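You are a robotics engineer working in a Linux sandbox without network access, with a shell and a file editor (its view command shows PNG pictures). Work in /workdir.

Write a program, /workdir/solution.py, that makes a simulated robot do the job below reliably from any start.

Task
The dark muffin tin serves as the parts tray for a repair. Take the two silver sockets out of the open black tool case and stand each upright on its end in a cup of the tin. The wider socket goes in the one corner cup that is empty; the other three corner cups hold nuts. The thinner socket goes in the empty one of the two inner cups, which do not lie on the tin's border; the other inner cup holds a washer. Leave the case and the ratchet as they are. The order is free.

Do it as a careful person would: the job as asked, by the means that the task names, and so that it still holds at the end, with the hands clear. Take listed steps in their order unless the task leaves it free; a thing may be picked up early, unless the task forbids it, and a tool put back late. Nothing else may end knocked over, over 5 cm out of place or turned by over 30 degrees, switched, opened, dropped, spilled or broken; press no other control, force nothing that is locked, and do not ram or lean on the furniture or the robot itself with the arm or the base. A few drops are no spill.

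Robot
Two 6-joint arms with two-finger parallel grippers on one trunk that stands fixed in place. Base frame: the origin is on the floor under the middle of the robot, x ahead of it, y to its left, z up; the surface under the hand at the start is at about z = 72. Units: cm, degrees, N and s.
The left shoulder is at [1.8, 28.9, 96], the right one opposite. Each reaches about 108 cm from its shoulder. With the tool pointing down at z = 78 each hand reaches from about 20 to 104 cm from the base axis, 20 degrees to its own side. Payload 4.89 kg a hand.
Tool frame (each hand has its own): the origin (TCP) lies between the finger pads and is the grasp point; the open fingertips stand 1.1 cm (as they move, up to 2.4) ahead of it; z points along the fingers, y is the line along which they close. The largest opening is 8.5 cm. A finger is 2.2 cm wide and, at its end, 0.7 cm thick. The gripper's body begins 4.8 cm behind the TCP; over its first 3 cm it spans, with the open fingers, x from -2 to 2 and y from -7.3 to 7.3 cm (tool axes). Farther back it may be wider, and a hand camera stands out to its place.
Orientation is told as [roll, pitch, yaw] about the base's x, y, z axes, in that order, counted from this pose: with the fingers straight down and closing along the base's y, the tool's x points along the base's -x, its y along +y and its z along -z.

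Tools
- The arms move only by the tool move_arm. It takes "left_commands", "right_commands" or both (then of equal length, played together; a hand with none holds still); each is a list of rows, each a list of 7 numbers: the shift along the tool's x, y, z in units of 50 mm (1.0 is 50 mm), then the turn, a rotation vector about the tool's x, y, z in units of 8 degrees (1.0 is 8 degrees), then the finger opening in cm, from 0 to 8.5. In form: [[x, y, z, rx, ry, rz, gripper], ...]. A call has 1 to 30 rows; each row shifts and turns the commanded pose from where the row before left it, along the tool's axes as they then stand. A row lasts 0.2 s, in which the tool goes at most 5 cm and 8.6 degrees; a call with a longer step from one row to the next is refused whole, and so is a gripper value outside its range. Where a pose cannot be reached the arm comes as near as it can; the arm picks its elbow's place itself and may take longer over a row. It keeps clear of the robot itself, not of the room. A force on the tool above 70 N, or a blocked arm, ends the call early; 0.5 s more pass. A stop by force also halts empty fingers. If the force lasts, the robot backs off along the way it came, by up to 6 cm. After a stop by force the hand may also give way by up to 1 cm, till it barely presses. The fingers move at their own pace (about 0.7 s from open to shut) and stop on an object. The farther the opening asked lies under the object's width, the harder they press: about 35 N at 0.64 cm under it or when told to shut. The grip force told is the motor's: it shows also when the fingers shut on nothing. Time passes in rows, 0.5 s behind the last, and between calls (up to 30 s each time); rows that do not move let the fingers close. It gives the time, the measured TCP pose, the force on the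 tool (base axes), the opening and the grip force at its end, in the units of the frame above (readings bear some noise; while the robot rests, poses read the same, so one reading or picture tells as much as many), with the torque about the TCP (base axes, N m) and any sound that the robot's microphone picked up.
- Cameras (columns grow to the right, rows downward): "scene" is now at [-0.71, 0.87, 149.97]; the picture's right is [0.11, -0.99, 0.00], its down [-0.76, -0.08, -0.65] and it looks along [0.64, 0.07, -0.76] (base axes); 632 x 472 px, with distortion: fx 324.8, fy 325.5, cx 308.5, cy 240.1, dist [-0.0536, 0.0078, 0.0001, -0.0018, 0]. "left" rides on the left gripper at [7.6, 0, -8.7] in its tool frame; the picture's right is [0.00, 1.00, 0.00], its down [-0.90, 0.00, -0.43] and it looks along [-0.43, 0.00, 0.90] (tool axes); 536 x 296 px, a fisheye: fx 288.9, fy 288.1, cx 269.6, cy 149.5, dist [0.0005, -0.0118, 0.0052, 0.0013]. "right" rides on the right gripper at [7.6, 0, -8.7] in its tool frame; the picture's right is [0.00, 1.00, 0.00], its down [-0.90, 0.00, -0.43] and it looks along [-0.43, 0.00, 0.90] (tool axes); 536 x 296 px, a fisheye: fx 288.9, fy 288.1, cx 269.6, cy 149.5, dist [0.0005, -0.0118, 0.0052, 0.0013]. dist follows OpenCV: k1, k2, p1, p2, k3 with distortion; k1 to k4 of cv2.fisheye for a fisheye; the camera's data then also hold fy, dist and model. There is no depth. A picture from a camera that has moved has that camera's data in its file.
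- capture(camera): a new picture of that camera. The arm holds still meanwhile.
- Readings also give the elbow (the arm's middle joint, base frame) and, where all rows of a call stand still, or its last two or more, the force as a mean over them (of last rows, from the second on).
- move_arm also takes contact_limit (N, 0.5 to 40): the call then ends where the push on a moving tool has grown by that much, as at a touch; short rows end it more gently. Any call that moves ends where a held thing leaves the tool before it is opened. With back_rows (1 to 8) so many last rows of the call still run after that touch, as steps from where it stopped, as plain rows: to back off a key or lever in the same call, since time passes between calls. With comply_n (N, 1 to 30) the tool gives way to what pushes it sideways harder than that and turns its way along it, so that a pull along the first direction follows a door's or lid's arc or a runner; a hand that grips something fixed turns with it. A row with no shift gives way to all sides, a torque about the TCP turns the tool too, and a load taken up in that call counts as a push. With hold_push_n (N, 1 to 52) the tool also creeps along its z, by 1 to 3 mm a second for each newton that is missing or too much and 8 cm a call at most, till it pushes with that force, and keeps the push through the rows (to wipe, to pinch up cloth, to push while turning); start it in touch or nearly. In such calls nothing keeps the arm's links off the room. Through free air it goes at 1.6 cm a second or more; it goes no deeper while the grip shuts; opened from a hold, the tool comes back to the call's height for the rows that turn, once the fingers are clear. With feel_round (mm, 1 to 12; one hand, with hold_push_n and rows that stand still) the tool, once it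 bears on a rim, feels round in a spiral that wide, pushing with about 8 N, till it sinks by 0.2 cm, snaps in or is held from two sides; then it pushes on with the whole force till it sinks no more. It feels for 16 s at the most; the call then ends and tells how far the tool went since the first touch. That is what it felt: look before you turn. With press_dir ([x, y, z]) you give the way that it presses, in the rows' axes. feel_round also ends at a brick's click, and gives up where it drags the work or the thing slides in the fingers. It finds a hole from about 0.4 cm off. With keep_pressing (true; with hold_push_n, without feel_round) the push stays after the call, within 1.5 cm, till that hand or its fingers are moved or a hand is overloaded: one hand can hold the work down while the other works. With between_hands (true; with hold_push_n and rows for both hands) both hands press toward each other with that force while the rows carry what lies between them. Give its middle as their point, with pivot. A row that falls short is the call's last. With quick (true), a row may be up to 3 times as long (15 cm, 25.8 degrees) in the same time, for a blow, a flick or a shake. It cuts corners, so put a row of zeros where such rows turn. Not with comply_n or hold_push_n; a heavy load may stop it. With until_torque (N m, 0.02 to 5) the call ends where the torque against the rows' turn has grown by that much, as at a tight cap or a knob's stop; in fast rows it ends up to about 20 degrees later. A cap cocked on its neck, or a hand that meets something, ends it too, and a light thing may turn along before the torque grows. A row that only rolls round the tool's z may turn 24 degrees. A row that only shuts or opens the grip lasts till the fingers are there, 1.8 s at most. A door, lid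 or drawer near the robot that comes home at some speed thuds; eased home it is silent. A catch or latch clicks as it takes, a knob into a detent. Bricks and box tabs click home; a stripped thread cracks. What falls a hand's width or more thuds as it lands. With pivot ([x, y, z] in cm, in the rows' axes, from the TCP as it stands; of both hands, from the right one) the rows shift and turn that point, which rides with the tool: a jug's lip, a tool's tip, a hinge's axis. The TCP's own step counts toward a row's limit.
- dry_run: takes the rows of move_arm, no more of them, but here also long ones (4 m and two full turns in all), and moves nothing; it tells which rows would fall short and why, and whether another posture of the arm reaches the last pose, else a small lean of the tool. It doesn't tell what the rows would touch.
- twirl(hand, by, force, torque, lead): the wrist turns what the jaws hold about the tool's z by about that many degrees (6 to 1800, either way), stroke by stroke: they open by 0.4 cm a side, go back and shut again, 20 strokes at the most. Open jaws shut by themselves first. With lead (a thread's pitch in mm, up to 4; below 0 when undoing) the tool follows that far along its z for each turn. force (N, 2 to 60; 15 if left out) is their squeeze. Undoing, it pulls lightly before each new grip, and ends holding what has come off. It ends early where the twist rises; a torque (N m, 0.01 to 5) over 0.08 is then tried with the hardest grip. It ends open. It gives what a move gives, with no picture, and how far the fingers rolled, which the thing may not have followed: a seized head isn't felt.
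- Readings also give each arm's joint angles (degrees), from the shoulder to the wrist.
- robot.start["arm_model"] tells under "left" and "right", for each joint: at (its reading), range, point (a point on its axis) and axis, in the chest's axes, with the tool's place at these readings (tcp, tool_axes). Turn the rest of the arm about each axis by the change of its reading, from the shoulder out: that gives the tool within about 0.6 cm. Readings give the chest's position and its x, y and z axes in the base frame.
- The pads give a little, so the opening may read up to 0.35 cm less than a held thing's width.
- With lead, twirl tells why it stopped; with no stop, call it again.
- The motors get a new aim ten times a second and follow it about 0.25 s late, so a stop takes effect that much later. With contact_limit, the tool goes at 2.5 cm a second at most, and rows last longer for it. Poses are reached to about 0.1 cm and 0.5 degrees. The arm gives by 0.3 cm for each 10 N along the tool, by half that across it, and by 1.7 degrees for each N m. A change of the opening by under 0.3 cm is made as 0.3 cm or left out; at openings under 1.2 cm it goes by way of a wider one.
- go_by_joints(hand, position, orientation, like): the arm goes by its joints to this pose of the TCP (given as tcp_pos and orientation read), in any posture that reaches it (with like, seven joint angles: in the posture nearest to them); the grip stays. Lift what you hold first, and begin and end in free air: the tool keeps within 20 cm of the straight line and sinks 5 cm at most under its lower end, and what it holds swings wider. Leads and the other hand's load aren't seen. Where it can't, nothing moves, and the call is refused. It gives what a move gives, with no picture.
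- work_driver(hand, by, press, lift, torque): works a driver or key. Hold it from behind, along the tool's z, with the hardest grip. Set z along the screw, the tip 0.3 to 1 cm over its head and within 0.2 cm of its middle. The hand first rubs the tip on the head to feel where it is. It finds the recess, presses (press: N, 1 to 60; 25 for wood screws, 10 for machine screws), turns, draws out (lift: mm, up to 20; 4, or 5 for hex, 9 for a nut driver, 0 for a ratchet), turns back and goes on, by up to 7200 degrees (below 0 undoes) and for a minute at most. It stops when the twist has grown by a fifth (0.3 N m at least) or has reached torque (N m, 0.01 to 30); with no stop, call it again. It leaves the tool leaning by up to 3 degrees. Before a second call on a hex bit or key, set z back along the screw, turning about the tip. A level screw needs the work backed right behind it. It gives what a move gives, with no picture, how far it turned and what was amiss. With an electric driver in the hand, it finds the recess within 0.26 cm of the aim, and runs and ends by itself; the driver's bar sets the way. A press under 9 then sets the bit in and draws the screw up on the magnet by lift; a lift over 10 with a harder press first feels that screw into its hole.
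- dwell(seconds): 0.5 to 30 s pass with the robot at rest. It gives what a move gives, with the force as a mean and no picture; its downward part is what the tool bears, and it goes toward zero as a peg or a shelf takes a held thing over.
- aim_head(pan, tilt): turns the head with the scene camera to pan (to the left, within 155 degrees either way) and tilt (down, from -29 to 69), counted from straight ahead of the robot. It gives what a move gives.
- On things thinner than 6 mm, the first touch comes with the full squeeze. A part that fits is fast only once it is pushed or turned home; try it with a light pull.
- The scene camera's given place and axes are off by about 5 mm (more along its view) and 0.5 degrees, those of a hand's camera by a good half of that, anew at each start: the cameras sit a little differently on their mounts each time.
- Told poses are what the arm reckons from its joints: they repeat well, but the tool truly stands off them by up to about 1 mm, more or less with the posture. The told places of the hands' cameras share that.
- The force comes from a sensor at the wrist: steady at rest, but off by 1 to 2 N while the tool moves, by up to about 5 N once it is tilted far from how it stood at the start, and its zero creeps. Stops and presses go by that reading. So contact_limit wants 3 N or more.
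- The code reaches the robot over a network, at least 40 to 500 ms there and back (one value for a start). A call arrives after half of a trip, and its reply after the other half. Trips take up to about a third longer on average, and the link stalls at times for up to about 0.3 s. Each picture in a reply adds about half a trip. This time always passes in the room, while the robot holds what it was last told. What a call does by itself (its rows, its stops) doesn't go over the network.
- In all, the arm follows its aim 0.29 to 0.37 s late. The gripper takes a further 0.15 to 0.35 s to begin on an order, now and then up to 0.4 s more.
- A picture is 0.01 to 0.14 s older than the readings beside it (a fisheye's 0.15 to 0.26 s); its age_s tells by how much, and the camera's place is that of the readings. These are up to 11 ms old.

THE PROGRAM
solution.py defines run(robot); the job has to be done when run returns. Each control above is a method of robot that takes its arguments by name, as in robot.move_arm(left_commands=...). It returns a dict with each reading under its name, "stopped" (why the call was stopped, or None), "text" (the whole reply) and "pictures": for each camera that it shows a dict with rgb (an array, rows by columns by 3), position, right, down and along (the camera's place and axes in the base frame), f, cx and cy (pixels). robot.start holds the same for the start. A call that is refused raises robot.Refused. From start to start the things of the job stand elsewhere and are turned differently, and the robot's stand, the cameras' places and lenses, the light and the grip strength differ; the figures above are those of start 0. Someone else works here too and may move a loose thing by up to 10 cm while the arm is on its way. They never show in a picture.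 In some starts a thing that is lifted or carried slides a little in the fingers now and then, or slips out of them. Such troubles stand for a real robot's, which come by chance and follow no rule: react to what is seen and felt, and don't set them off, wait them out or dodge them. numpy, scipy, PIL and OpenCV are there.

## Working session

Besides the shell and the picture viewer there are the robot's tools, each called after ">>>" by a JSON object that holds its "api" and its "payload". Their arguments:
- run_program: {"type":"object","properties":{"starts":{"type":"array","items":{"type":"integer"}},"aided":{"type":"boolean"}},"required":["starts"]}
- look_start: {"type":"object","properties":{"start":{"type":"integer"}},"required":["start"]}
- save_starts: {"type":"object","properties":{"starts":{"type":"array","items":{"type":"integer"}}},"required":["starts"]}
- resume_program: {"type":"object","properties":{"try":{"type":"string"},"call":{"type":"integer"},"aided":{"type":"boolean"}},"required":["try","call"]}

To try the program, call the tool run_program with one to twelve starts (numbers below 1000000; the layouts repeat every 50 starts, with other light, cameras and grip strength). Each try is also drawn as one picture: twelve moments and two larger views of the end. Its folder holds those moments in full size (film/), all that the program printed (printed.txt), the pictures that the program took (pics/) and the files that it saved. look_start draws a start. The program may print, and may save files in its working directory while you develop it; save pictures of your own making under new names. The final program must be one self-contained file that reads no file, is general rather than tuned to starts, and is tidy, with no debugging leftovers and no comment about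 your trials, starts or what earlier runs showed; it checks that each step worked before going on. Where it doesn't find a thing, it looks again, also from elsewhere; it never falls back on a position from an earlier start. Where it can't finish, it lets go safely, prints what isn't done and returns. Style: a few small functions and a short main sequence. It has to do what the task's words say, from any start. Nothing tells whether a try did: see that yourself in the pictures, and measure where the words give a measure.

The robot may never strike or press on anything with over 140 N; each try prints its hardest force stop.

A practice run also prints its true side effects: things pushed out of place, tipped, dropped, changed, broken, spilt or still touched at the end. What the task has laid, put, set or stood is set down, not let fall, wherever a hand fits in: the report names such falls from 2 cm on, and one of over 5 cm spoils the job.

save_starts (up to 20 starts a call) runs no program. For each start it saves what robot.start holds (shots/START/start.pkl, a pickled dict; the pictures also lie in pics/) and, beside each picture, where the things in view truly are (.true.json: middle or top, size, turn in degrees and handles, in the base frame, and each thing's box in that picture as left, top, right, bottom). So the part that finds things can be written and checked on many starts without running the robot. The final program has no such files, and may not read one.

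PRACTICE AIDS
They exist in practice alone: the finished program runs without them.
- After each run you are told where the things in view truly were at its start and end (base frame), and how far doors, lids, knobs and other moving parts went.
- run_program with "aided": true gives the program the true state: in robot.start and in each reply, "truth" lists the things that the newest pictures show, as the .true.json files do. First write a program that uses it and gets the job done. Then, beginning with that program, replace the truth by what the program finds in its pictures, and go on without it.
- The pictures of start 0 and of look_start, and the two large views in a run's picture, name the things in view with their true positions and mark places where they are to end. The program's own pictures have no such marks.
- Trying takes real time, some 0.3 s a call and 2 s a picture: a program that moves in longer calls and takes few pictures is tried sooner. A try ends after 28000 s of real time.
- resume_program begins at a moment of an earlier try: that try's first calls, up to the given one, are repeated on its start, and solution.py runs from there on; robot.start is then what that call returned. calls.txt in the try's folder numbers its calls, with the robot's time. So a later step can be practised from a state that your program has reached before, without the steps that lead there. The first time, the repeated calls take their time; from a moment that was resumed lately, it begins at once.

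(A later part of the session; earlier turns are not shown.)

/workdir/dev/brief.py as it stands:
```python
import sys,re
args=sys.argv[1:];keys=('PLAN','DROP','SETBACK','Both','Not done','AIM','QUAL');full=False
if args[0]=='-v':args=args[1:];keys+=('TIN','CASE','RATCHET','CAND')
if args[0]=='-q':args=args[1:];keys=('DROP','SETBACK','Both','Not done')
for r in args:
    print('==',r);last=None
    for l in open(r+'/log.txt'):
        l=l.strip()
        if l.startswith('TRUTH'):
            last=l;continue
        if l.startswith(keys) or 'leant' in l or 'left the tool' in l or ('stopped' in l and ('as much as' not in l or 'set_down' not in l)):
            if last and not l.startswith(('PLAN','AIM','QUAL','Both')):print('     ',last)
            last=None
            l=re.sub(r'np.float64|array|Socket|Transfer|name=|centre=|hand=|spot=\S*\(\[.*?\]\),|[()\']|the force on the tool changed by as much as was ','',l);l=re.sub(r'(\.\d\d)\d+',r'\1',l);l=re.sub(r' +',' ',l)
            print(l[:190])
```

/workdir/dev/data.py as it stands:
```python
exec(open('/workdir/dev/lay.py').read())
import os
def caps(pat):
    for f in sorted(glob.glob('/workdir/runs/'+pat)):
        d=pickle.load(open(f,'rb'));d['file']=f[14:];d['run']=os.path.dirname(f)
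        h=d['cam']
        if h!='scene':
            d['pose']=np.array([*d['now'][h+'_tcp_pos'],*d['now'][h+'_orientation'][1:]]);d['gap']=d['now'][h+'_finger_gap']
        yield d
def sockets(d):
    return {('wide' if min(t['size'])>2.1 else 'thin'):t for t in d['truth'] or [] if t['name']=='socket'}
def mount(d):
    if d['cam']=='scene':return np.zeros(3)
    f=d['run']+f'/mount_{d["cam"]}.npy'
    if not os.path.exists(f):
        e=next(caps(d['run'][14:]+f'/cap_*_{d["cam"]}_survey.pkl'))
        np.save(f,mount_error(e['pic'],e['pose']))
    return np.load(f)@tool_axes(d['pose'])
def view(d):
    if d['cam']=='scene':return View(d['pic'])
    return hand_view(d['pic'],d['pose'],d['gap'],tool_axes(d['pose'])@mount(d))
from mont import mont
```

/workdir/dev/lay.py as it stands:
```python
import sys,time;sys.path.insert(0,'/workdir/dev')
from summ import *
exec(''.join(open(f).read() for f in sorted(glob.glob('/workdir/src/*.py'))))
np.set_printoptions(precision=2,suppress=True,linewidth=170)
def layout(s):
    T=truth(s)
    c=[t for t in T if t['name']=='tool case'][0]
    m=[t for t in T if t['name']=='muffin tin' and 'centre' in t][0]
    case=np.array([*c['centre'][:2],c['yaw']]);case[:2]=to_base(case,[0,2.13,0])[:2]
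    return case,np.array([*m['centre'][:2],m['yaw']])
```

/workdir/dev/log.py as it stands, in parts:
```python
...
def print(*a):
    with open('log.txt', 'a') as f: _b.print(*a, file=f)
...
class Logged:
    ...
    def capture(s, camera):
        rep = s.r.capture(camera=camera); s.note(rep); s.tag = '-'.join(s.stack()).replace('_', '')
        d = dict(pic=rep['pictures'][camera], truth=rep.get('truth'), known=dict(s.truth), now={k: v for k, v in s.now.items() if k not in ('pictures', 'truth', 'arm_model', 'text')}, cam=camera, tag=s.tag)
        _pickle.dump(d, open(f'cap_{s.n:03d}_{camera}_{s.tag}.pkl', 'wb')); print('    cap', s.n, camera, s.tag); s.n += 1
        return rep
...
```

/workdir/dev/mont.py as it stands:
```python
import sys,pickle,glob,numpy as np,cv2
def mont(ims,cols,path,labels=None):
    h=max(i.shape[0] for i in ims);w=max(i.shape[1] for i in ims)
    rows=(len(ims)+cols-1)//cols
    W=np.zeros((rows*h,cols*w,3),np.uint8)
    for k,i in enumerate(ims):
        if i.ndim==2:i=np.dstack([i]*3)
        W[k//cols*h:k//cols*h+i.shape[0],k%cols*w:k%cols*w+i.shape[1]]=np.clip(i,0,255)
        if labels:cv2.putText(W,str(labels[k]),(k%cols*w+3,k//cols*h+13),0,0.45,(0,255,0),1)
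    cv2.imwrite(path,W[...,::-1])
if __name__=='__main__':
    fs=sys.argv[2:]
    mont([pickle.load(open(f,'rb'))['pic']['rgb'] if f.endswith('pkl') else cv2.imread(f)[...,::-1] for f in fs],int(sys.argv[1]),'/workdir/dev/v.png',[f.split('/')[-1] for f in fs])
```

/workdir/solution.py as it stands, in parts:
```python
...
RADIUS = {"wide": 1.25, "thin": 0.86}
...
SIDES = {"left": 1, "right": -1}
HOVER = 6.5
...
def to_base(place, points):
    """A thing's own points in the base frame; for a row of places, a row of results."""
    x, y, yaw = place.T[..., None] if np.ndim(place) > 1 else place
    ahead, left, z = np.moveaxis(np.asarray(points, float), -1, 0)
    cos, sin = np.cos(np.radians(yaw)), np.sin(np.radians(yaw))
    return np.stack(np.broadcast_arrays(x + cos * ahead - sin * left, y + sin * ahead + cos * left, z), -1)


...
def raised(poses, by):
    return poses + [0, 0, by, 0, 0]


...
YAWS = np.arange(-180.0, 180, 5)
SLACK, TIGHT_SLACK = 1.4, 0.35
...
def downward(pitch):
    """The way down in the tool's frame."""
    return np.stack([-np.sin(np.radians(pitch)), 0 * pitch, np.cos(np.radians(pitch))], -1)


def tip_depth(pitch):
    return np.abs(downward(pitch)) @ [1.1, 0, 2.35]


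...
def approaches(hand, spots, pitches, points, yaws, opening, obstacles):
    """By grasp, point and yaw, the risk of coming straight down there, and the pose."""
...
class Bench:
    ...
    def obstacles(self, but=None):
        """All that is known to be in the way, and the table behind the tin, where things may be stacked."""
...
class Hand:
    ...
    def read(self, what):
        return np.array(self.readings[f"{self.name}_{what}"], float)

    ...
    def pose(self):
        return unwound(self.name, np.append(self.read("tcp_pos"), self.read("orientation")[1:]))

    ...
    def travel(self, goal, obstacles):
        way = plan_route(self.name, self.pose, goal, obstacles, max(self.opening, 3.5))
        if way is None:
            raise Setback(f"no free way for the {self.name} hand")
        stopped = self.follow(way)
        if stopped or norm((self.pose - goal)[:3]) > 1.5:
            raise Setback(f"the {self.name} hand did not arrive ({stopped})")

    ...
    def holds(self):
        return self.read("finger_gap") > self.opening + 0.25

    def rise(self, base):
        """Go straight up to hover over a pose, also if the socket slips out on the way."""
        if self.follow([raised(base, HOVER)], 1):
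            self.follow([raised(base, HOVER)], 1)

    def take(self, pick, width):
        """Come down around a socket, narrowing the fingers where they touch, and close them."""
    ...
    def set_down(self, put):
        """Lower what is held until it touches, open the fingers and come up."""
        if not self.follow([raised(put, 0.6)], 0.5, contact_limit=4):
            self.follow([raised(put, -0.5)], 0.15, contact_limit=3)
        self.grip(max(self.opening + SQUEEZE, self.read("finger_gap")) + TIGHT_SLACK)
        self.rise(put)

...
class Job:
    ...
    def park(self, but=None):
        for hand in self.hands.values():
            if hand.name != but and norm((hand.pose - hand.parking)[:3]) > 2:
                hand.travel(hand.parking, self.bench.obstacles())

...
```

```bash
cd /workdir; python dev/brief.py -q runs/010*
```

```text
== runs/010_start0
      TRUTH wide [78.8, 1.2, 74.1] -149.0 tilt 0
SETBACK the wide socket is not in the fingers
      TRUTH wide [71.8, -16.9, 73.7] -105.0 tilt 1
241.1 [move, pick_up, rise] l 9 [89.25, 7.13, 82.65] [0.1, 24.6, 175.2] F [0.6, -0.2, 0.3] gap 0.76 0.1 [stopped in row 9 left hand: the held thing left the tool; the commanded pose is now t
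      TRUTH thin [94.7, 17.4, 73.6] 171.0 tilt 90
SETBACK the thin socket is not in the fingers
Both sockets stand in their cups.
== runs/010_start10
      TRUTH wide [71.0, 13.9, 74.1] 53.0 tilt 1
104.5 [move, pick_up, take] r 16 [71.17, 13.97, 77.04] [-0.3, 5.0, -25.0] F [-0.6, -0.2, 0.1] gap 3.92 0.1 ["stopped in row 15 right hand: asked; the commanded pose now lies on the rows line
109.0 [move, pick_up, take] r 4 [71.19, 13.9, 77.0] [0.0, 5.1, -25.0] F [0.1, 0.2, 0.6] gap 3.52 0.0 ["stopped in row 3 right hand: asked; the commanded pose now lies on the rows line, as fa
113.5 [move, pick_up, take] r 4 [71.16, 13.99, 76.79] [0.0, 5.1, -25.0] F [-0.3, -0.3, 0.2] gap 3.23 0.0 ["stopped in row 4 right hand: asked; the commanded pose now lies on the rows line, a
118.2 [move, pick_up, take] r 4 [71.18, 13.94, 76.74] [0.0, 5.1, -25.0] F [0.0, -0.3, 0.2] gap 2.85 0.0 ["stopped in row 4 right hand: asked; the commanded pose now lies on the rows line, as
SETBACK the fingers do not get down around the socket
Both sockets stand in their cups.
== runs/010_start12
      TRUTH wide [61.5, -12.2, 80.3] -75.0 tilt 1
65.5 [move, set_down] l 14 [61.22, -11.71, 80.88] [0.0, 19.8, 135.1] F [0.1, -0.3, 0.8] gap 1.8 0.2 [stopped in row 4 left hand: the held thing left the tool; the commanded pose is now the m
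      TRUTH thin [64.4, 26.2, 74.1] 111.0 tilt 0
137.7 [move, pick_up, rise] r 9 [64.07, 26.63, 81.22] [-0.3, 19.8, 135.3] F [-0.3, 0.5, 0.1] gap 1.05 0.1 [stopped in row 6 right hand: the held thing left the tool; the commanded pose is no
      TRUTH thin [62.5, 27.1, 73.6] 81.0 tilt 90
SETBACK the thin socket is not in the fingers
SETBACK the thin socket is not to be seen
SETBACK the thin socket is not to be seen
488.9 [move, pick_up, take] l 15 [63.66, 26.94, 78.32] [-0.2, 10.1, -8.9] F [-0.8, 0.3, 0.7] gap 3.09 0.1 ["stopped in row 10 left hand: asked; the commanded pose now lies on the rows line, 
492.9 [move, pick_up, take] l 8 [63.67, 27.02, 78.37] [-0.1, 10.1, -9.2] F [-0.5, 0.1, 1.0] gap 2.75 0.1 ["stopped in row 3 left hand: asked; the commanded pose now lies on the rows line, as
497.3 [move, pick_up, take] l 8 [63.71, 26.91, 77.9] [-0.1, 10.1, -9.2] F [-0.1, -1.7, 0.0] gap 2.35 0.0 ["stopped in row 4 left hand: asked; the commanded pose now lies on the rows line, as
      TRUTH thin [63.7, 14.5, 80.1] 121.0 tilt 90
540.7 [move, travel] l 30 [65.26, 14.98, 81.88] [-0.3, 19.3, -40.8] F [-0.4, 0.2, -0.6] gap 1.05 0.2 [stopped in row 12 left hand: the held thing left the tool; the commanded pose is now the
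      TRUTH thin [76.3, 8.6, 73.6] 41.0 tilt 90
SETBACK the left hand did not arrive stopped in row 12 left hand: the held thing left the tool; the commanded pose is now the measured one
587.9 [move, pick_up, take] l 15 [75.55, 9.71, 77.43] [0.2, 55.1, 132.2] F [0.4, -0.2, 0.0] gap 3.13 0.0 ["stopped in row 11 left hand: asked; the commanded pose now lies on the rows line, a
592.0 [move, pick_up, take] l 7 [75.58, 9.65, 77.39] [-0.3, 54.9, 131.6] F [0.4, -0.1, 0.5] gap 2.72 0.0 ["stopped in row 3 left hand: asked; the commanded pose now lies on the rows line, as
596.2 [move, pick_up, take] l 7 [75.55, 9.68, 77.11] [-0.2, 54.9, 131.8] F [0.5, -0.1, 0.4] gap 2.45 0.0 ["stopped in row 3 left hand: asked; the commanded pose now lies on the rows line, as
      TRUTH thin [64.3, 26.5, 74.1] 18.0 tilt 1
644.0 [move, pick_up, take] r 16 [63.79, 26.75, 78.19] [-0.1, 25.1, 155.1] F [-0.9, -1.3, 2.5] gap 3.13 0.2 ["stopped in row 12 right hand: asked; the commanded pose now lies on the rows lin
648.2 [move, pick_up, take] r 7 [63.72, 26.79, 77.95] [-0.1, 25.1, 154.6] F [-0.3, 0.9, 0.8] gap 2.75 0.1 ["stopped in row 4 right hand: asked; the commanded pose now lies on the rows line, 
652.9 [move, pick_up, take] r 6 [63.67, 26.74, 76.42] [0.6, 24.9, 154.9] F [-0.3, 0.7, 1.8] gap 2.45 0.0 ["stopped in row 6 right hand: asked; the commanded pose now lies on the rows line, a
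Both sockets stand in their cups.
== runs/010_start14
Both sockets stand in their cups.
== runs/010_start22
      TRUTH wide [75.7, 8.7, 74.1] -99.0 tilt 0
SETBACK the wide socket is not in the fingers
      TRUTH thin [81.1, 18.3, 80.5] -103.0 tilt 0
192.1 [move, travel] l 15 [76.07, -0.7, 82.73] [0.2, 14.8, 103.2] F [0.0, 0.1, 0.1] gap 0.96 0.1 [stopped in row 6 left hand: the held thing left the tool; the commanded pose is now the meas
      TRUTH thin [69.4, 1.4, 73.6] -125.0 tilt 90
SETBACK the left hand did not arrive stopped in row 6 left hand: the held thing left the tool; the commanded pose is now the measured one
      TRUTH thin [79.9, 21.7, 74.1] -139.0 tilt 1
353.5 [move, pick_up, rise] l 9 [79.93, 22.04, 80.79] [0.2, 9.7, 105.1] F [-0.1, 0.0, 0.3] gap 0.99 0.1 [stopped in row 5 left hand: the held thing left the tool; the commanded pose is now t
      TRUTH thin [81.4, 24.3, 73.6] -15.0 tilt 90
SETBACK the thin socket is not in the fingers
419.5 [move, pick_up, rise] l 9 [81.02, 23.33, 82.05] [0.2, -34.9, 73.2] F [-0.2, 0.6, -0.4] gap 1.05 0.1 [stopped in row 8 left hand: the held thing left the tool; the commanded pose is now
      TRUTH thin [80.7, 23.3, 74.1] 37.0 tilt 180
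SETBACK the thin socket is not in the fingers
476.2 [move, pick_up, rise] l 9 [80.77, 23.51, 81.49] [0.4, 10.0, 105.3] F [-0.6, -0.3, -0.1] gap 0.87 0.0 [stopped in row 6 left hand: the held thing left the tool; the commanded pose is no
      TRUTH thin [84.2, 24.0, 73.6] -98.0 tilt 90
SETBACK the thin socket is not in the fingers
Both sockets stand in their cups.
== runs/010_start28
83.4 [move, pick_up, take] r 15 [100.7, 7.91, 77.06] [0.6, 55.9, -144.6] F [-0.8, -0.1, 1.5] gap 3.95 0.1 [the right forearm leant on something, up to 59 N, hardest press of base, trunk or a
      TRUTH wide [102.1, 9.1, 74.1] -12.0 tilt 0
85.0 [pick_up, take, grip] r 1 [100.72, 7.96, 77.19] [0.7, 56.2, -144.5] F [-1.1, 0.1, 3.1] gap 2.17 17.1 [the right forearm leant on something, up to 61 N, hardest press of base, trunk or a
      TRUTH wide [102.3, 9.1, 74.1] -11.0 tilt 0
86.6 [move, pick_up, rise] r 7 [100.37, 7.88, 80.03] [-0.9, 54.0, -145.8] F [-0.6, 0.0, 1.4] gap 0.68 0.1 [the right forearm leant on something, up to 57 N, hardest press of base, trunk or a
      TRUTH wide [102.7, 7.9, 74.1] -25.0 tilt 0
SETBACK the wide socket is not in the fingers
163.0 [move, pick_up, take] l 15 [100.94, 7.19, 75.39] [0.0, 55.2, -154.7] F [-2.2, 0.1, 0.1] gap 3.88 0.0 [the left forearm leant on something, up to 5 N, hardest press of base, trunk or ar
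      TRUTH ratchet [87.1, 2.3, 74.4] -12.0 tilt 0
165.7 [move, pick_up, rise] l 9 [100.98, 7.26, 79.18] [0.1, 55.3, -154.6] F [-2.6, 0.2, -0.6] gap 1.75 0.1 [hardest press of base, trunk or arm so far: 61 N, stopped in row 5 left hand: the 
      TRUTH wide [102.8, 8.1, 74.1] -21.0 tilt 0
SETBACK the wide socket is not in the fingers
SETBACK no hand can get at the wide socket
SETBACK no hand can get at the wide socket
SETBACK no hand can get at the wide socket
447.6 [move, pick_up, take] l 16 [101.12, 7.46, 75.52] [0.2, 49.8, -154.9] F [-2.8, 0.3, -0.4] gap 3.88 0.0 [the left forearm leant on something, up to 6 N, hardest press of base, trunk or a
      TRUTH wide [71.8, -22.0, 73.7] 28.0 tilt 0
548.2 [move, pick_up, rise] r 9 [83.3, 13.27, 81.88] [-0.3, -15.1, 65.1] F [-0.2, 0.7, 0.3] gap 0.99 0.1 [hardest press of base, trunk or arm so far: 61 N, stopped in row 7 right hand: the h
      TRUTH thin [85.2, 12.9, 73.6] 61.0 tilt 90
SETBACK the thin socket is not in the fingers
      TRUTH thin [91.7, 4.6, 73.6] -115.0 tilt 90
SETBACK the thin socket is not where it should be
684.1 [move, pick_up, take] r 16 [90.58, 4.99, 76.15] [0.2, -35.1, -23.0] F [0.1, 2.1, 2.7] gap 3.19 0.1 [hardest press of base, trunk or arm so far: 61 N, "stopped in row 15 right hand: ask
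688.1 [move, pick_up, take] r 4 [90.61, 4.92, 76.13] [-0.6, -34.8, -22.6] F [0.0, 0.7, 2.5] gap 2.81 0.1 [hardest press of base, trunk or arm so far: 61 N, "stopped in row 4 right hand: aske
692.5 [move, pick_up, take] r 4 [90.58, 5.0, 75.92] [0.3, -35.3, -23.1] F [-0.2, 1.3, 1.5] gap 2.39 0.0 [hardest press of base, trunk or arm so far: 61 N, "stopped in row 4 right hand: asked
      TRUTH thin [91.7, 4.4, 73.6] -112.0 tilt 90
700.2 [move, pick_up, rise] r 9 [90.56, 4.86, 81.77] [-0.3, -35.1, -22.6] F [-0.4, 0.6, 1.0] gap 0.99 0.0 [hardest press of base, trunk or arm so far: 61 N, stopped in row 7 right hand: the 
      TRUTH thin [86.2, 5.5, 73.6] 63.0 tilt 90
SETBACK the thin socket is not in the fingers
755.2 [move, pick_up, take] r 16 [85.25, 5.88, 77.31] [0.2, -30.0, -26.7] F [-0.2, 0.8, 2.8] gap 3.08 0.0 [hardest press of base, trunk or arm so far: 61 N, "stopped in row 13 right hand: as
759.4 [move, pick_up, take] r 6 [85.27, 5.9, 77.28] [0.3, -30.0, -27.2] F [0.0, 1.6, 2.3] gap 2.81 0.0 [hardest press of base, trunk or arm so far: 61 N, "stopped in row 3 right hand: asked;
763.6 [move, pick_up, take] r 6 [85.25, 5.83, 77.07] [0.3, -29.9, -27.2] F [-0.2, 1.3, 1.1] gap 2.39 0.0 [hardest press of base, trunk or arm so far: 61 N, "stopped in row 4 right hand: aske
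768.0 [move, pick_up, take] r 6 [85.25, 5.88, 76.76] [0.0, -29.9, -27.1] F [-0.3, 1.0, 1.0] gap 2.09 0.1 [hardest press of base, trunk or arm so far: 61 N, "stopped in row 4 right hand: aske
SETBACK the fingers do not get down around the socket
805.9 [move, pick_up, take] r 16 [85.33, 5.81, 77.29] [0.2, -29.8, -28.0] F [0.3, 2.0, 2.3] gap 3.08 0.0 [hardest press of base, trunk or arm so far: 61 N, "stopped in row 13 right hand: ask
810.1 [move, pick_up, take] r 6 [85.33, 5.83, 77.14] [0.2, -29.8, -28.0] F [-0.3, 0.3, 1.0] gap 2.81 0.1 [hardest press of base, trunk or arm so far: 61 N, "stopped in row 3 right hand: aske
814.5 [move, pick_up, take] r 6 [85.3, 5.78, 76.9] [-0.2, -30.2, -28.2] F [-0.4, 0.6, 0.9] gap 2.39 0.1 [hardest press of base, trunk or arm so far: 61 N, "stopped in row 4 right hand: asked
818.9 [move, pick_up, take] r 6 [85.29, 5.81, 76.58] [-0.2, -30.2, -27.6] F [0.1, 0.2, 1.6] gap 2.09 0.1 [hardest press of base, trunk or arm so far: 61 N, "stopped in row 4 right hand: aske
SETBACK the fingers do not get down around the socket
859.4 [move, pick_up, take] r 15 [84.89, 5.85, 77.02] [0.2, 50.1, 152.1] F [-0.3, 0.6, 2.8] gap 3.08 0.1 [hardest press of base, trunk or arm so far: 61 N, "stopped in row 13 right hand: ask
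863.6 [move, pick_up, take] r 6 [84.86, 5.87, 76.98] [0.2, 50.1, 152.1] F [-0.3, 0.7, 3.6] gap 2.81 0.0 [hardest press of base, trunk or arm so far: 61 N, "stopped in row 3 right hand: asked
867.9 [move, pick_up, take] r 6 [84.86, 5.87, 76.73] [-0.4, 49.8, 151.7] F [-0.6, 1.4, 1.9] gap 2.39 0.0 [hardest press of base, trunk or arm so far: 61 N, "stopped in row 4 right hand: aske
872.3 [move, pick_up, take] r 6 [84.88, 5.92, 76.49] [0.1, 50.2, 151.9] F [-0.6, 0.4, 1.8] gap 2.09 0.0 [hardest press of base, trunk or arm so far: 61 N, "stopped in row 4 right hand: asked
SETBACK the fingers do not get down around the socket
920.7 [move, pick_up, take] r 16 [84.95, 5.97, 76.95] [0.1, 50.0, 153.0] F [-0.1, 0.1, 2.9] gap 3.12 0.0 [hardest press of base, trunk or arm so far: 61 N, "stopped in row 14 right hand: ask
925.0 [move, pick_up, take] r 6 [84.96, 5.98, 76.68] [0.0, 49.9, 153.0] F [-0.7, 0.8, 1.7] gap 2.81 0.0 [hardest press of base, trunk or arm so far: 61 N, "stopped in row 4 right hand: asked
929.4 [move, pick_up, take] r 6 [84.96, 5.99, 76.32] [0.2, 50.3, 153.0] F [-0.5, -0.2, 2.8] gap 2.39 0.3 [hardest press of base, trunk or arm so far: 61 N, "stopped in row 5 right hand: aske
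933.7 [move, pick_up, take] r 5 [84.96, 6.09, 76.07] [0.0, 50.5, 152.8] F [-0.3, 0.9, 1.7] gap 2.09 0.0 [hardest press of base, trunk or arm so far: 61 N, "stopped in row 4 right hand: asked
SETBACK the fingers do not get down around the socket
Not done
== runs/010_start3
      TRUTH wide [80.3, -5.9, 74.1] -91.0 tilt 0
SETBACK the wide socket is not in the fingers
141.9 [move, pick_up, rise] r 9 [80.23, -5.83, 81.3] [-0.2, 4.7, 90.2] F [0.0, 0.6, -0.7] gap 1.8 0.4 [stopped in row 6 right hand: the held thing left the tool; the commanded pose is now th
      TRUTH wide [79.5, -5.7, 74.1] -63.0 tilt 0
SETBACK the wide socket is not in the fingers
Both sockets stand in their cups.
== runs/010_start5
Both sockets stand in their cups.
== runs/010_start6
      TRUTH wide [72.4, 23.4, 74.1] -17.0 tilt 0
110.4 [move, pick_up, take] r 15 [72.59, 22.94, 77.21] [-0.1, 15.3, -80.3] F [-0.5, 1.0, 1.0] gap 3.89 0.1 ["stopped in row 14 right hand: asked; the commanded pose now lies on the rows line
114.7 [move, pick_up, take] r 5 [72.51, 22.93, 77.14] [0.0, 15.4, -80.2] F [-0.9, 0.1, 0.9] gap 3.56 0.1 ["stopped in row 4 right hand: asked; the commanded pose now lies on the rows line, a
Both sockets stand in their cups.
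== runs/010_start7
74.5 [move, pick_up, rise] l 9 [76.14, 3.01, 81.92] [-0.1, -10.4, -90.2] F [0.2, 0.1, -0.7] gap 1.8 0.1 [stopped in row 7 left hand: the held thing left the tool; the commanded pose is now t
      TRUTH wide [79.6, 3.2, 74.0] -92.0 tilt 90
SETBACK the wide socket is not in the fingers
      TRUTH wide [74.1, 3.8, 74.0] 156.0 tilt 90
177.8 [move, pick_up, rise] l 9 [74.69, 4.98, 81.88] [0.1, 50.3, 65.9] F [0.8, 1.0, -3.1] gap 1.68 0.0 [stopped in row 9 left hand: the held thing left the tool; the commanded pose is now th
      TRUTH wide [71.3, 9.5, 74.0] 179.0 tilt 90
SETBACK the wide socket is not in the fingers
Both sockets stand in their cups.
== runs/010_start8
Both sockets stand in their cups.
== runs/010_start9
      TRUTH wide [67.7, 25.9, 74.1] 83.0 tilt 0
SETBACK the wide socket is not in the fingers
SETBACK the wide socket is not where it should be
SETBACK the wide socket is not where it should be
      TRUTH wide [71.7, -17.0, 73.7] 83.0 tilt 0
SETBACK the thin socket is not to be seen
SETBACK no place to look from
Both sockets stand in their cups.
```

```bash
cd /workdir && for s in 0 3 7 12 22 28 5 8; do echo == $s; grep -A2 "'take', 'grip'" runs/010_start$s/log.txt | grep -v TRUTH | grep -B1 "rise" | grep -v '^--' | sed -E "s/\['[^]]*'\]//; s/\['hardest[^']*'//" | cut -c1-130 | paste - - | sed -E 's/ +/ /g' | cut -c1-215; done
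```

```text
== 0
 65.3 l 1 [73.51, -1.86, 76.31] [0.1, -15.0, -109.9] F [0.1, -0.2, 0.4] gap 3.88 0.1 	 67.9 l 9 [73.51, -1.85, 82.78] [0.1, -15.0, -110.4] F [0.4, -0.2, -0.5] gap 3.88 0.0 
 171.7 l 1 [78.37, 1.25, 76.36] [-0.1, -14.8, -15.1] F [0.6, 0.3, 1.2] gap 2.52 33.5 	 174.2 l 9 [78.47, 1.27, 82.81] [0.0, -15.3, -15.1] F [0.4, -0.3, -0.7] gap 2.52 33.8 
 238.4 l 1 [89.27, 7.14, 76.24] [0.0, 25.1, 174.7] F [0.6, 0.2, 0.7] gap 1.68 27.5 	 241.1 l 9 [89.25, 7.13, 82.65] [0.1, 24.6, 175.2] F [0.6, -0.2, 0.3] gap 0.76 0.1 ['stopped in row 9 (left hand): the held th
 297.6 l 1 [93.0, 17.46, 75.67] [-0.1, -20.1, -2.9] F [0.5, -0.3, 0.7] gap 2.64 33.9 	 300.2 l 9 [93.03, 17.42, 82.19] [-0.1, -20.1, -2.9] F [0.2, -0.1, -0.7] gap 2.64 33.7 
 333.9 l 1 [90.71, 9.76, 75.46] [0.4, -40.2, 16.2] F [1.3, -0.5, 0.5] gap 1.6 22.2 	 336.5 l 9 [90.73, 9.7, 82.0] [-0.3, -40.0, 16.1] F [1.1, -0.3, -0.8] gap 1.6 22.3 
 375.1 r 1 [72.05, -0.95, 76.22] [-0.1, -5.1, 25.0] F [-0.7, -0.3, 0.1] gap 1.72 34.9 	 377.7 r 9 [72.04, -0.94, 82.83] [0.1, -4.8, 25.0] F [0.1, 0.3, -0.5] gap 1.72 34.8 
== 3
 74.3 r 1 [88.9, -4.24, 76.32] [0.1, 15.2, 124.9] F [-1.2, -0.2, -1.2] gap 3.88 0.1 	 76.8 r 9 [88.84, -4.22, 82.85] [-0.2, 14.8, 124.8] F [-0.7, 0.5, -1.3] gap 3.88 0.1 
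 140.1 r 1 [80.28, -5.73, 76.39] [0.0, 5.2, 89.7] F [-0.2, -0.6, 2.8] gap 2.52 35.1 	 141.9 r 9 [80.23, -5.83, 81.3] [-0.2, 4.7, 90.2] F [0.0, 0.6, -0.7] gap 1.8 0.4 ['stopped in row 6 (right hand): the held thi
 211.9 r 1 [79.53, -5.55, 76.4] [0.1, 5.2, 90.3] F [-0.1, 0.1, -0.5] gap 2.35 23.7 	 214.4 r 9 [79.43, -5.6, 82.86] [-0.4, 4.7, 89.8] F [-0.1, 0.2, -0.4] gap 2.35 24.1 
 269.6 l 1 [89.4, 15.02, 76.26] [0.1, 20.2, 124.8] F [-0.1, -0.3, 0.9] gap 1.68 35.6 	 272.0 l 9 [89.36, 14.93, 82.72] [0.5, 20.0, 125.5] F [-0.3, -0.5, 0.1] gap 1.68 36.1 
== 7
 72.7 l 1 [76.12, 2.76, 76.3] [0.3, -9.8, -89.9] F [0.2, -0.2, -0.7] gap 2.52 19.4 	 74.5 l 9 [76.14, 3.01, 81.92] [-0.1, -10.4, -90.2] F [0.2, 0.1, -0.7] gap 1.8 0.1 ['stopped in row 7 (left hand): the held th
 135.4 l 1 [79.0, 3.3, 76.07] [0.0, -19.9, 0.2] F [0.4, 0.2, 1.8] gap 2.32 19.0 	 138.0 l 9 [78.99, 3.18, 82.63] [0.0, -19.9, 0.2] F [0.4, -0.3, 0.2] gap 2.32 19.5 
 175.6 l 1 [74.66, 5.04, 75.41] [-0.1, 49.8, 66.1] F [0.6, 1.0, -2.2] gap 2.32 18.9 	 177.8 l 9 [74.69, 4.98, 81.88] [0.1, 50.3, 65.9] F [0.8, 1.0, -3.1] gap 1.68 0.0 ['stopped in row 9 (left hand): the held thi
 232.9 l 1 [71.46, 9.42, 75.84] [-0.3, -0.4, 89.0] F [-0.2, 0.4, 2.1] gap 2.32 19.1 	 235.5 l 9 [71.36, 9.45, 82.31] [0.2, 0.1, 89.0] F [0.4, -0.3, -1.2] gap 2.32 19.5 
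 265.5 l 1 [81.29, 11.52, 75.33] [-0.1, 50.4, 54.8] F [0.9, 1.5, -2.9] gap 2.32 18.9 	 268.1 l 9 [81.19, 11.53, 81.86] [0.3, 49.9, 55.2] F [0.7, 0.8, -3.9] gap 2.32 19.1 
 300.6 l 1 [89.93, 20.12, 76.31] [0.3, 4.7, -90.1] F [0.8, 0.2, 1.0] gap 2.4 19.3 	 303.2 l 9 [89.9, 20.02, 82.79] [-0.2, 5.2, -89.6] F [0.3, 0.1, 0.0] gap 2.4 18.7 
 349.1 l 1 [88.8, 16.44, 76.25] [0.1, -15.0, -49.8] F [0.2, -0.5, 0.1] gap 1.72 18.7 	 351.6 l 9 [88.87, 16.43, 82.85] [-0.2, -14.7, -49.7] F [0.1, 0.0, -0.4] gap 1.72 19.6 
== 12
 53.4 l 1 [64.7, 12.39, 76.28] [-0.1, 19.6, 35.0] F [-0.8, 0.4, 0.3] gap 2.48 23.2 	 55.9 l 9 [64.72, 12.41, 82.72] [0.2, 20.0, 34.6] F [-0.9, 0.7, -1.0] gap 2.48 22.4 
 94.8 l 1 [83.7, 11.93, 76.22] [0.2, 20.2, 35.3] F [-0.7, 0.8, 0.3] gap 1.67 23.8 	 97.3 l 9 [83.61, 12.04, 82.81] [-0.1, 19.9, 35.2] F [-0.9, 1.0, -0.3] gap 1.63 22.7 
 136.0 r 1 [64.18, 26.6, 76.25] [0.2, 20.2, 134.9] F [-0.3, 0.6, 0.2] gap 1.6 19.4 	 137.7 r 9 [64.07, 26.63, 81.22] [-0.3, 19.8, 135.3] F [-0.3, 0.5, 0.1] gap 1.05 0.1 ['stopped in row 6 (right hand): the held
 503.8 l 1 [63.67, 27.01, 75.64] [0.3, 9.8, -8.6] F [-0.4, 0.5, 0.8] gap 1.6 19.4 	 506.3 l 9 [63.67, 27.07, 82.08] [-0.2, 10.2, -9.2] F [-0.2, 0.5, -0.6] gap 1.6 19.1 
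 535.3 l 1 [65.04, 15.26, 75.3] [-0.1, 50.0, 29.8] F [-1.8, 1.5, 0.6] gap 1.6 20.2 	 537.8 l 9 [64.93, 15.26, 81.83] [-0.2, 50.0, 29.8] F [-1.4, 1.5, -0.4] gap 1.6 20.3 
 602.5 l 1 [75.59, 9.66, 75.25] [0.1, 54.9, 132.0] F [0.6, -0.1, 1.0] gap 1.6 19.1 	 605.0 l 9 [75.6, 9.65, 81.7] [0.1, 54.9, 132.0] F [0.5, -0.5, 0.0] gap 1.6 19.4 
 654.2 r 1 [63.66, 26.74, 76.42] [0.6, 24.9, 154.9] F [-0.4, 0.7, 1.3] gap 1.73 23.6 	 656.8 r 9 [63.68, 26.77, 82.73] [-0.1, 25.1, 155.1] F [-0.4, 0.7, 0.7] gap 1.73 23.7 
== 22
 79.5 r 1 [76.25, 0.2, 76.36] [0.2, 15.1, 110.2] F [0.0, 0.7, 0.0] gap 3.97 0.1 	 82.2 r 9 [76.22, 0.29, 82.74] [0.1, 15.1, 109.7] F [0.0, 0.8, -1.2] gap 3.97 0.1 
 138.8 l 1 [75.67, 8.64, 76.4] [0.1, 4.8, -130.1] F [0.1, -0.1, 0.3] gap 2.45 18.5 	 141.4 l 9 [75.57, 8.54, 82.82] [0.1, 4.8, -130.1] F [-0.3, -0.2, -0.7] gap 2.45 19.2 
 187.4 l 1 [80.97, 18.6, 76.38] [0.0, 14.7, 109.9] F [-0.2, 0.1, 0.8] gap 1.67 19.9 	 190.1 l 9 [80.97, 18.62, 82.73] [-0.1, 14.7, 109.9] F [-0.2, -0.4, -0.7] gap 1.67 19.7 
 274.7 l 1 [69.49, 1.25, 75.51] [0.0, -0.1, 55.1] F [-0.1, 0.1, 1.0] gap 2.6 19.5 	 277.4 l 9 [69.54, 1.18, 81.98] [0.0, -0.1, 55.1] F [-0.2, 0.1, -0.5] gap 2.6 19.5 
 314.5 l 1 [76.29, 9.79, 75.38] [-0.2, 50.1, 90.2] F [0.1, -0.8, 2.1] gap 1.61 20.0 	 317.3 l 9 [76.29, 9.9, 81.84] [-0.2, 50.1, 89.8] F [-0.3, -0.4, 0.7] gap 1.61 20.2 
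 351.8 l 1 [79.93, 22.06, 76.34] [-0.2, 9.8, 105.0] F [-0.3, 0.0, 1.0] gap 1.61 20.2 	 353.5 l 9 [79.93, 22.04, 80.79] [0.2, 9.7, 105.1] F [-0.1, 0.0, 0.3] gap 0.99 0.1 ['stopped in row 5 (left hand): the held th
 417.3 l 1 [81.06, 23.43, 75.55] [-0.2, -35.1, 73.0] F [0.3, 0.3, 0.0] gap 1.61 19.4 	 419.5 l 9 [81.02, 23.33, 82.05] [0.2, -34.9, 73.2] F [-0.2, 0.6, -0.4] gap 1.05 0.1 ['stopped in row 8 (left hand): the held 
 474.4 l 1 [80.64, 23.55, 76.35] [0.0, 10.1, 105.2] F [-0.7, -0.1, 0.5] gap 1.61 20.2 	 476.2 l 9 [80.77, 23.51, 81.49] [0.4, 10.0, 105.3] F [-0.6, -0.3, -0.1] gap 0.87 0.0 ['stopped in row 6 (left hand): the held
 540.0 l 1 [83.97, 23.76, 75.64] [0.3, -10.2, -5.0] F [-0.3, -0.4, 0.0] gap 1.61 20.1 	 542.7 l 9 [83.94, 23.77, 82.14] [-0.2, -10.2, -4.9] F [-0.2, 0.1, -0.9] gap 1.61 20.2 
 583.9 l 1 [76.29, 9.86, 75.38] [-0.1, 50.1, 89.1] F [-0.5, -0.9, 1.9] gap 1.61 19.5 	 586.6 l 9 [76.27, 9.75, 81.83] [0.6, 50.0, 89.2] F [-0.6, -0.9, 0.7] gap 1.61 20.0 
 619.7 l 1 [79.98, 21.97, 76.43] [0.0, 10.2, 105.0] F [-0.9, -0.3, 0.6] gap 1.61 19.8 	 622.4 l 9 [79.95, 21.99, 82.88] [0.0, 10.2, 105.0] F [-0.6, -0.1, -0.6] gap 1.61 20.2 
== 28
 85.0 r 1 [100.72, 7.96, 77.19] [0.7, 56.2, -144.5] F [-1.1, 0.1, 3.1] gap 2.17 17.1 ['the right forearm leant on something, u	 86.6 r 7 [100.37, 7.88, 80.03] [-0.9, 54.0, -145.8] F [-0.6, 0.0, 1.4] gap 0.68 0.1 ['t
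 164.3 l 1 [100.94, 7.18, 75.4] [0.0, 55.2, -154.7] F [-2.2, 0.0, -0.1] gap 2.51 22.6 ]	 165.7 l 9 [100.98, 7.26, 79.18] [0.1, 55.3, -154.6] F [-2.6, 0.2, -0.6] gap 1.75 0.1 , 'stopped in row 5 (left hand): the hel
 449.1 l 1 [101.12, 7.45, 75.52] [0.2, 49.8, -154.9] F [-2.8, 0.2, -0.4] gap 2.51 22.6 ]	 451.6 l 9 [101.16, 7.46, 81.99] [-0.5, 50.0, -154.9] F [-2.5, -0.1, -1.3] gap 2.51 23.3 ]
 489.1 r 1 [80.45, 11.88, 76.41] [0.0, -4.9, 44.8] F [-0.1, 0.7, 0.7] gap 2.39 17.7 ]	 491.7 r 9 [80.35, 11.97, 82.84] [0.0, -4.9, 45.3] F [0.1, 0.6, -0.5] gap 2.39 18.3 ]
 546.4 r 1 [83.44, 13.25, 76.36] [0.1, -14.9, 65.0] F [-0.1, 0.7, 1.6] gap 1.67 20.4 ]	 548.2 r 9 [83.3, 13.27, 81.88] [-0.3, -15.1, 65.1] F [-0.2, 0.7, 0.3] gap 0.99 0.1 , 'stopped in row 7 (right hand): the held
 613.5 r 1 [84.66, 11.93, 75.76] [0.2, -20.0, 64.3] F [0.0, 0.3, 1.4] gap 2.62 23.1 ]	 616.0 r 9 [84.62, 11.95, 82.14] [-0.3, -20.3, 63.9] F [0.1, 0.3, 0.3] gap 2.58 23.6 ]
 698.3 r 1 [90.57, 4.86, 75.59] [-0.2, -35.0, -23.2] F [-0.5, 0.6, 2.4] gap 1.6 19.8 ]	 700.2 r 9 [90.56, 4.86, 81.77] [-0.3, -35.1, -22.6] F [-0.4, 0.6, 1.0] gap 0.99 0.0 , 'stopped in row 7 (right hand): the hel
 768.0 r 6 [85.25, 5.88, 76.76] [0.0, -29.9, -27.1] F [-0.3, 1.0, 1.0] gap 2.09 0.1 , "stopped in row 4 (right hand): the forc	 770.3 r 8 [85.2, 5.82, 82.12] [0.0, -29.9, -27.1] F [-0.3, 0.6, 0.4] gap 2.09 0.0 ]
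 818.9 r 6 [85.29, 5.81, 76.58] [-0.2, -30.2, -27.6] F [0.1, 0.2, 1.6] gap 2.09 0.1 , "stopped in row 4 (right hand): the forc	 821.2 r 8 [85.17, 5.84, 82.04] [0.3, -30.0, -28.4] F [-0.2, 0.6, 0.6] gap 2.09 0.1 ]
 872.3 r 6 [84.88, 5.92, 76.49] [0.1, 50.2, 151.9] F [-0.6, 0.4, 1.8] gap 2.09 0.0 , "stopped in row 4 (right hand): the force	 874.6 r 8 [84.87, 5.74, 81.85] [0.3, 49.8, 152.1] F [-0.4, 0.6, 1.1] gap 2.09 0.1 ]
 933.7 r 5 [84.96, 6.09, 76.07] [0.0, 50.5, 152.8] F [-0.3, 0.9, 1.7] gap 2.09 0.0 , "stopped in row 4 (right hand): the force	 936.1 r 8 [85.0, 5.87, 81.91] [0.1, 50.1, 152.9] F [-0.6, 0.5, 1.0] gap 2.09 0.1 ]
== 5
 67.1 l 1 [75.11, 27.34, 76.04] [-0.5, 30.2, -25.3] F [-2.4, 0.8, -0.8] gap 2.4 25.8 	 69.7 l 9 [75.06, 27.33, 82.57] [0.2, 29.9, -24.9] F [-1.6, 0.1, -1.9] gap 2.4 25.7 
 110.3 r 1 [77.81, 14.22, 76.22] [0.0, 19.4, -54.9] F [0.2, -0.7, -0.1] gap 2.52 29.3 	 113.0 r 9 [77.8, 14.28, 82.76] [0.2, 20.3, -54.9] F [0.2, -0.6, -1.2] gap 2.52 28.8 
 173.0 r 1 [75.94, 8.57, 76.16] [0.0, 19.9, -30.0] F [0.6, -1.0, -0.8] gap 1.68 29.5 	 175.6 r 9 [75.99, 8.57, 82.8] [-0.1, 20.3, -30.1] F [0.4, -0.8, -0.6] gap 1.59 28.3 
== 8
 84.0 l 1 [96.84, -2.37, 76.13] [-0.1, 35.2, 125.2] F [0.8, 0.8, 1.1] gap 2.52 21.9 	 86.4 l 9 [96.84, -2.39, 82.46] [-0.2, 35.2, 124.7] F [1.1, 0.3, 0.3] gap 2.52 22.1 
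 120.7 r 1 [87.13, -2.35, 76.45] [0.3, 5.4, -94.8] F [0.0, 0.5, 0.5] gap 2.48 21.4 	 123.2 r 9 [87.25, -2.45, 82.78] [-0.2, 4.8, -94.9] F [0.0, 0.4, -0.7] gap 2.48 22.0 
 164.4 l 1 [98.64, 16.22, 76.19] [-0.1, 20.1, 125.2] F [0.6, -0.2, 1.0] gap 1.72 22.0 	 166.9 l 9 [98.65, 16.23, 82.75] [-0.1, 20.1, 124.7] F [0.5, 0.3, -0.1] gap 1.72 22.7 
```

```bash
cd /workdir && cat > dev/deep.py <<'E'

def run(robot):
    robot = Logged(robot); job = Job(robot); job.park(); robot.capture('scene')
    for h in SIDES: robot.capture(h)
    T = robot.truth; b = job.bench
    b.case = np.array([*T['tool case']['centre'][:2], T['tool case']['yaw']]); b.case[:2] = to_base(b.case, [0, 2.13, 0])[:2]
    b.tin = np.array([*T['muffin tin']['centre'][:2], T['muffin tin']['yaw']]); b.ratchet = np.array([*to_base(b.case, [0, -4, 0])[:2], b.case[2]])
    for k in range(9):
        names = [n for n in RADIUS if n in T and T[n]['tilt'] < 10]
        if not names: break
        n = names[0]; c = np.array(T[n]['centre']); w = 2 * RADIUS[n]; obs = b.obstacles()
        pitch = np.arange(-15., 30, 5); spot = (tip_depth(pitch) + 0.25 - 1.3)[:, None] * downward(pitch)
        best = []
        for h in SIDES:
            costs, poses = approaches(h, spot, pitch, c, YAWS, w + SLACK, obs); costs = costs + (pitch[:, None, None] / 15) ** 2
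            best.append((costs.min(), h, poses.reshape(-1, 5)[costs.argmin()]))
        _, h, pick = min(best, key=first); hand = job.hands[h]; job.park(but=h)
        hand.opening = w + SLACK; hand.travel(raised(pick, HOVER), obs); hand.take(pick, w); robot.capture(h)
        if not hand.holds(): hand.rise(pick); robot.capture(h); robot.capture('scene'); print('DROP missed'); continue
        d0 = T[n]['centre'] - hand.pose[:3]
        hand.rise(pick); robot.capture(h)
        print('DROP lift', n, pick[3], hand.holds(), T[n]['centre'] - hand.pose[:3] - d0, T[n]['tilt'])
        if hand.holds(): hand.set_down(pick)
        robot.capture(h); robot.capture('scene')
E
cp solution.py /tmp/sol_010.py; cat src/*.py dev/log.py dev/deep.py > solution.py
cat > /tmp/a.py <<'E'
exec(open('dev/data.py').read())
for d in caps('0[01][09]*/cap*aim*'):
    for n,t in sockets(d).items():
        if t['centre'][2]>76:print(d['run'][-2:],n[0],'%.1f'%(t['centre'][2]-80.2),t['tilt'],end=' | ')
E
python /tmp/a.py
```

```text
t1 w 0.1 1 | t1 t -0.1 1 | 24 w 0.0 1 | 24 t 0.0 0 | 35 w 0.2 0 | 35 t 0.2 1 | t0 w -0.1 0 | t0 t 0.1 180 | 10 w 0.0 0 | 10 t -0.1 0 | 12 w 0.1 1 | 12 t -0.3 1 | 14 w 0.0 0 | 14 t 0.0 0 | 22 w -0.2 0 | 22 t -0.4 0 | 28 w -0.1 0 | t3 w 0.0 0 | t3 t -0.6 0 | t5 w 0.1 1 | t5 t -1.4 1 | t6 w -0.1 1 | t6 t 0.2 0 | t7 w 0.1 180 | t7 t 0.1 1 | t8 w -0.1 1 | t8 t 0.1 1 | t9 w 0.1 0 | t9 t 0.0 0 | 
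```

>>> {"api": "run_program", "payload": {"starts": [3,7,22], "aided": true}}

```text
start 3: the program ran to its end; ended at 167 s after 104 calls; force stops 0; side effects: none; picture: runs/011_start3/film.png
truly, at the start (base frame, cm): socket middle [89.2, -4.6, 74.1], turned -91.0 degrees; muffin tin top [71.7, -17.0, 72.4], turned -90.0 degrees; socket middle [89.6, 14.4, 74.1], turned -91.0 degrees; muffin tin top [80.0, -25.0, 72.4], turned -90.0 degrees; tool case middle [81.4, 8.7, 74.2], turned -91.0 degrees; ratchet middle [79.5, 8.8, 74.4], turned -91.0 degrees; muffin tin middle [80.0, -29.0, 73.6], turned -90.0 degrees; nut middle [71.7, -41.0, 72.8], turned -90.0 degrees; washer middle [80.0, -33.0, 72.5], turned -90.0 degrees; nut middle [88.3, -17.0, 72.8], turned -90.0 degrees; nut middle [88.3, -41.0, 72.8], turned -90.0 degrees; tool case lid middle [98.8, 8.3, 88.3], turned to 100.0 degrees (shut 0.0, open 100.0)
truly, at the end (base frame, cm): socket middle [86.5, -4.8, 74.0], turned -147.0 degrees; muffin tin top [71.7, -17.0, 72.4], turned -90.0 degrees; socket middle [89.6, 14.2, 74.1], turned -113.0 degrees; muffin tin top [80.0, -25.0, 72.4], turned -90.0 degrees; tool case middle [81.4, 8.7, 74.2], turned -91.0 degrees; ratchet middle [79.5, 8.8, 74.4], turned -91.0 degrees; tool case lid middle [98.8, 8.3, 88.3], turned to 100.0 degrees (shut 0.0, open 100.0); charging cable middle [93.7, 43.7, 72.3]; nut middle [88.3, -17.0, 72.8], turned -90.0 degrees; printer cable middle [77.7, 54.3, 72.3]; phone charger middle [95.0, 57.0, 73.4], turned -70.0 degrees
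truly, parts that move: tool case lid turns from 0 (shut) to 100 (open) degrees: 100 at the start, 100 to 100 on the way, 100 at the end; test page button slides from 0 (shut) to 2 (open) mm: -0 at the start, -0 to -0 on the way, -0 at the end

start 7: the program ran to its end; ended at 177 s after 110 calls; force stops 0; side effects: none; picture: runs/011_start7/film.png
truly, at the start (base frame, cm): socket middle [76.2, 2.6, 74.1], turned -133.0 degrees; muffin tin top [71.7, -12.0, 72.4], turned -90.0 degrees; socket middle [89.1, 16.5, 74.1], turned -133.0 degrees; muffin tin top [80.0, -20.0, 72.4], turned -90.0 degrees; tool case middle [79.1, 17.7, 74.2], turned -133.0 degrees; ratchet middle [77.8, 19.0, 74.4], turned -133.0 degrees; tool case lid middle [91.9, 5.8, 88.3], turned to 100.0 degrees (shut 0.0, open 100.0); nut middle [71.7, -36.0, 72.8], turned -90.0 degrees; muffin tin middle [80.0, -24.0, 73.6], turned -90.0 degrees; washer middle [80.0, -28.0, 72.5], turned -90.0 degrees; charging cable middle [93.7, 48.7, 72.3]; printer cable middle [77.7, 59.3, 72.3]; nut middle [88.3, -36.0, 72.8], turned -90.0 degrees
truly, at the end (base frame, cm): socket middle [76.1, 2.2, 74.1], turned -117.0 degrees; muffin tin top [71.7, -12.0, 72.4], turned -90.0 degrees; socket middle [89.1, 16.5, 74.1], turned -133.0 degrees; muffin tin top [80.0, -20.0, 72.4], turned -90.0 degrees; tool case middle [79.1, 17.7, 74.2], turned -133.0 degrees; ratchet middle [77.8, 19.0, 74.4], turned -133.0 degrees; tool case lid middle [91.9, 5.8, 88.3], turned to 100.0 degrees (shut 0.0, open 100.0); muffin tin middle [80.0, -24.0, 73.6], turned -90.0 degrees; nut middle [71.7, -36.0, 72.8], turned -90.0 degrees; poker set box middle [110.0, -25.5, 81.6], turned -88.0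 degrees; photo frames box middle [110.0, -25.5, 77.1], turned -92.0 degrees; shelf kit box middle [110.0, -25.5, 73.7], turned -89.0 degrees
truly, parts that move: tool case lid turns from 0 (shut) to 100 (open) degrees: 100 at the start, 100 to 100 on the way, 100 at the end

start 22: the program ran to its end; ended at 205 s after 107 calls; force stops 0; side effects: none; picture: runs/011_start22/film.png
truly, at the start (base frame, cm): socket middle [76.2, -0.1, 74.1], turned -105.0 degrees; muffin tin top [61.7, -17.0, 72.4], turned -90.0 degrees; socket middle [81.0, 18.3, 74.1], turned -105.0 degrees; muffin tin top [70.0, -25.0, 72.4], turned -90.0 degrees; tool case middle [71.6, 14.6, 74.2], turned -105.0 degrees; ratchet middle [69.8, 15.1, 74.4], turned -105.0 degrees; muffin tin middle [70.0, -29.0, 73.6], turned -90.0 degrees; washer middle [70.0, -33.0, 72.5], turned -90.0 degrees; nut middle [61.7, -41.0, 72.8], turned -90.0 degrees; nut middle [78.3, -17.0, 72.8], turned -90.0 degrees; tool case lid middle [88.5, 10.2, 88.3], turned to 100.0 degrees (shut 0.0, open 100.0); nut middle [78.3, -41.0, 72.8], turned -90.0 degrees
truly, at the end (base frame, cm): socket middle [80.0, 3.9, 74.0], turned -107.0 degrees; muffin tin top [61.7, -17.0, 72.4], turned -90.0 degrees; socket middle [80.9, 18.4, 74.1], turned -103.0 degrees; muffin tin top [70.0, -25.0, 72.4], turned -90.0 degrees; tool case middle [71.6, 14.6, 74.2], turned -105.0 degrees; ratchet middle [69.8, 15.1, 74.4], turned -105.0 degrees; tool case lid middle [88.5, 10.2, 88.3], turned to 100.0 degrees (shut 0.0, open 100.0); charging cable middle [83.7, 43.7, 72.3]; nut middle [78.3, -17.0, 72.8], turned -90.0 degrees; printer cable middle [67.7, 54.3, 72.3]; phone charger middle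 [85.0, 57.0, 73.4], turned -70.0 degrees; paper tray middle [102.4, 55.0, 73.4], slid to 0.0 (shut 0.0, open 22.5); paper stack middle [122.0, 7.0, 73.5], turned -94.0 degrees; paper stack middle [105.0, 55.0, 73.5], turned -90.0 degrees
truly, parts that move: tool case lid turns from 0 (shut) to 100 (open) degrees: 100 at the start, 100 to 100 on the way, 100 at the end; test page button slides from 0 (shut) to 2 (open) mm: -0 at the start, -0 to -0 on the way, -0 at the end; paper tray slides from 0 (shut) to 225 (open) mm: 0 at the start, 0 to 0 on the way, 0 at the end
```

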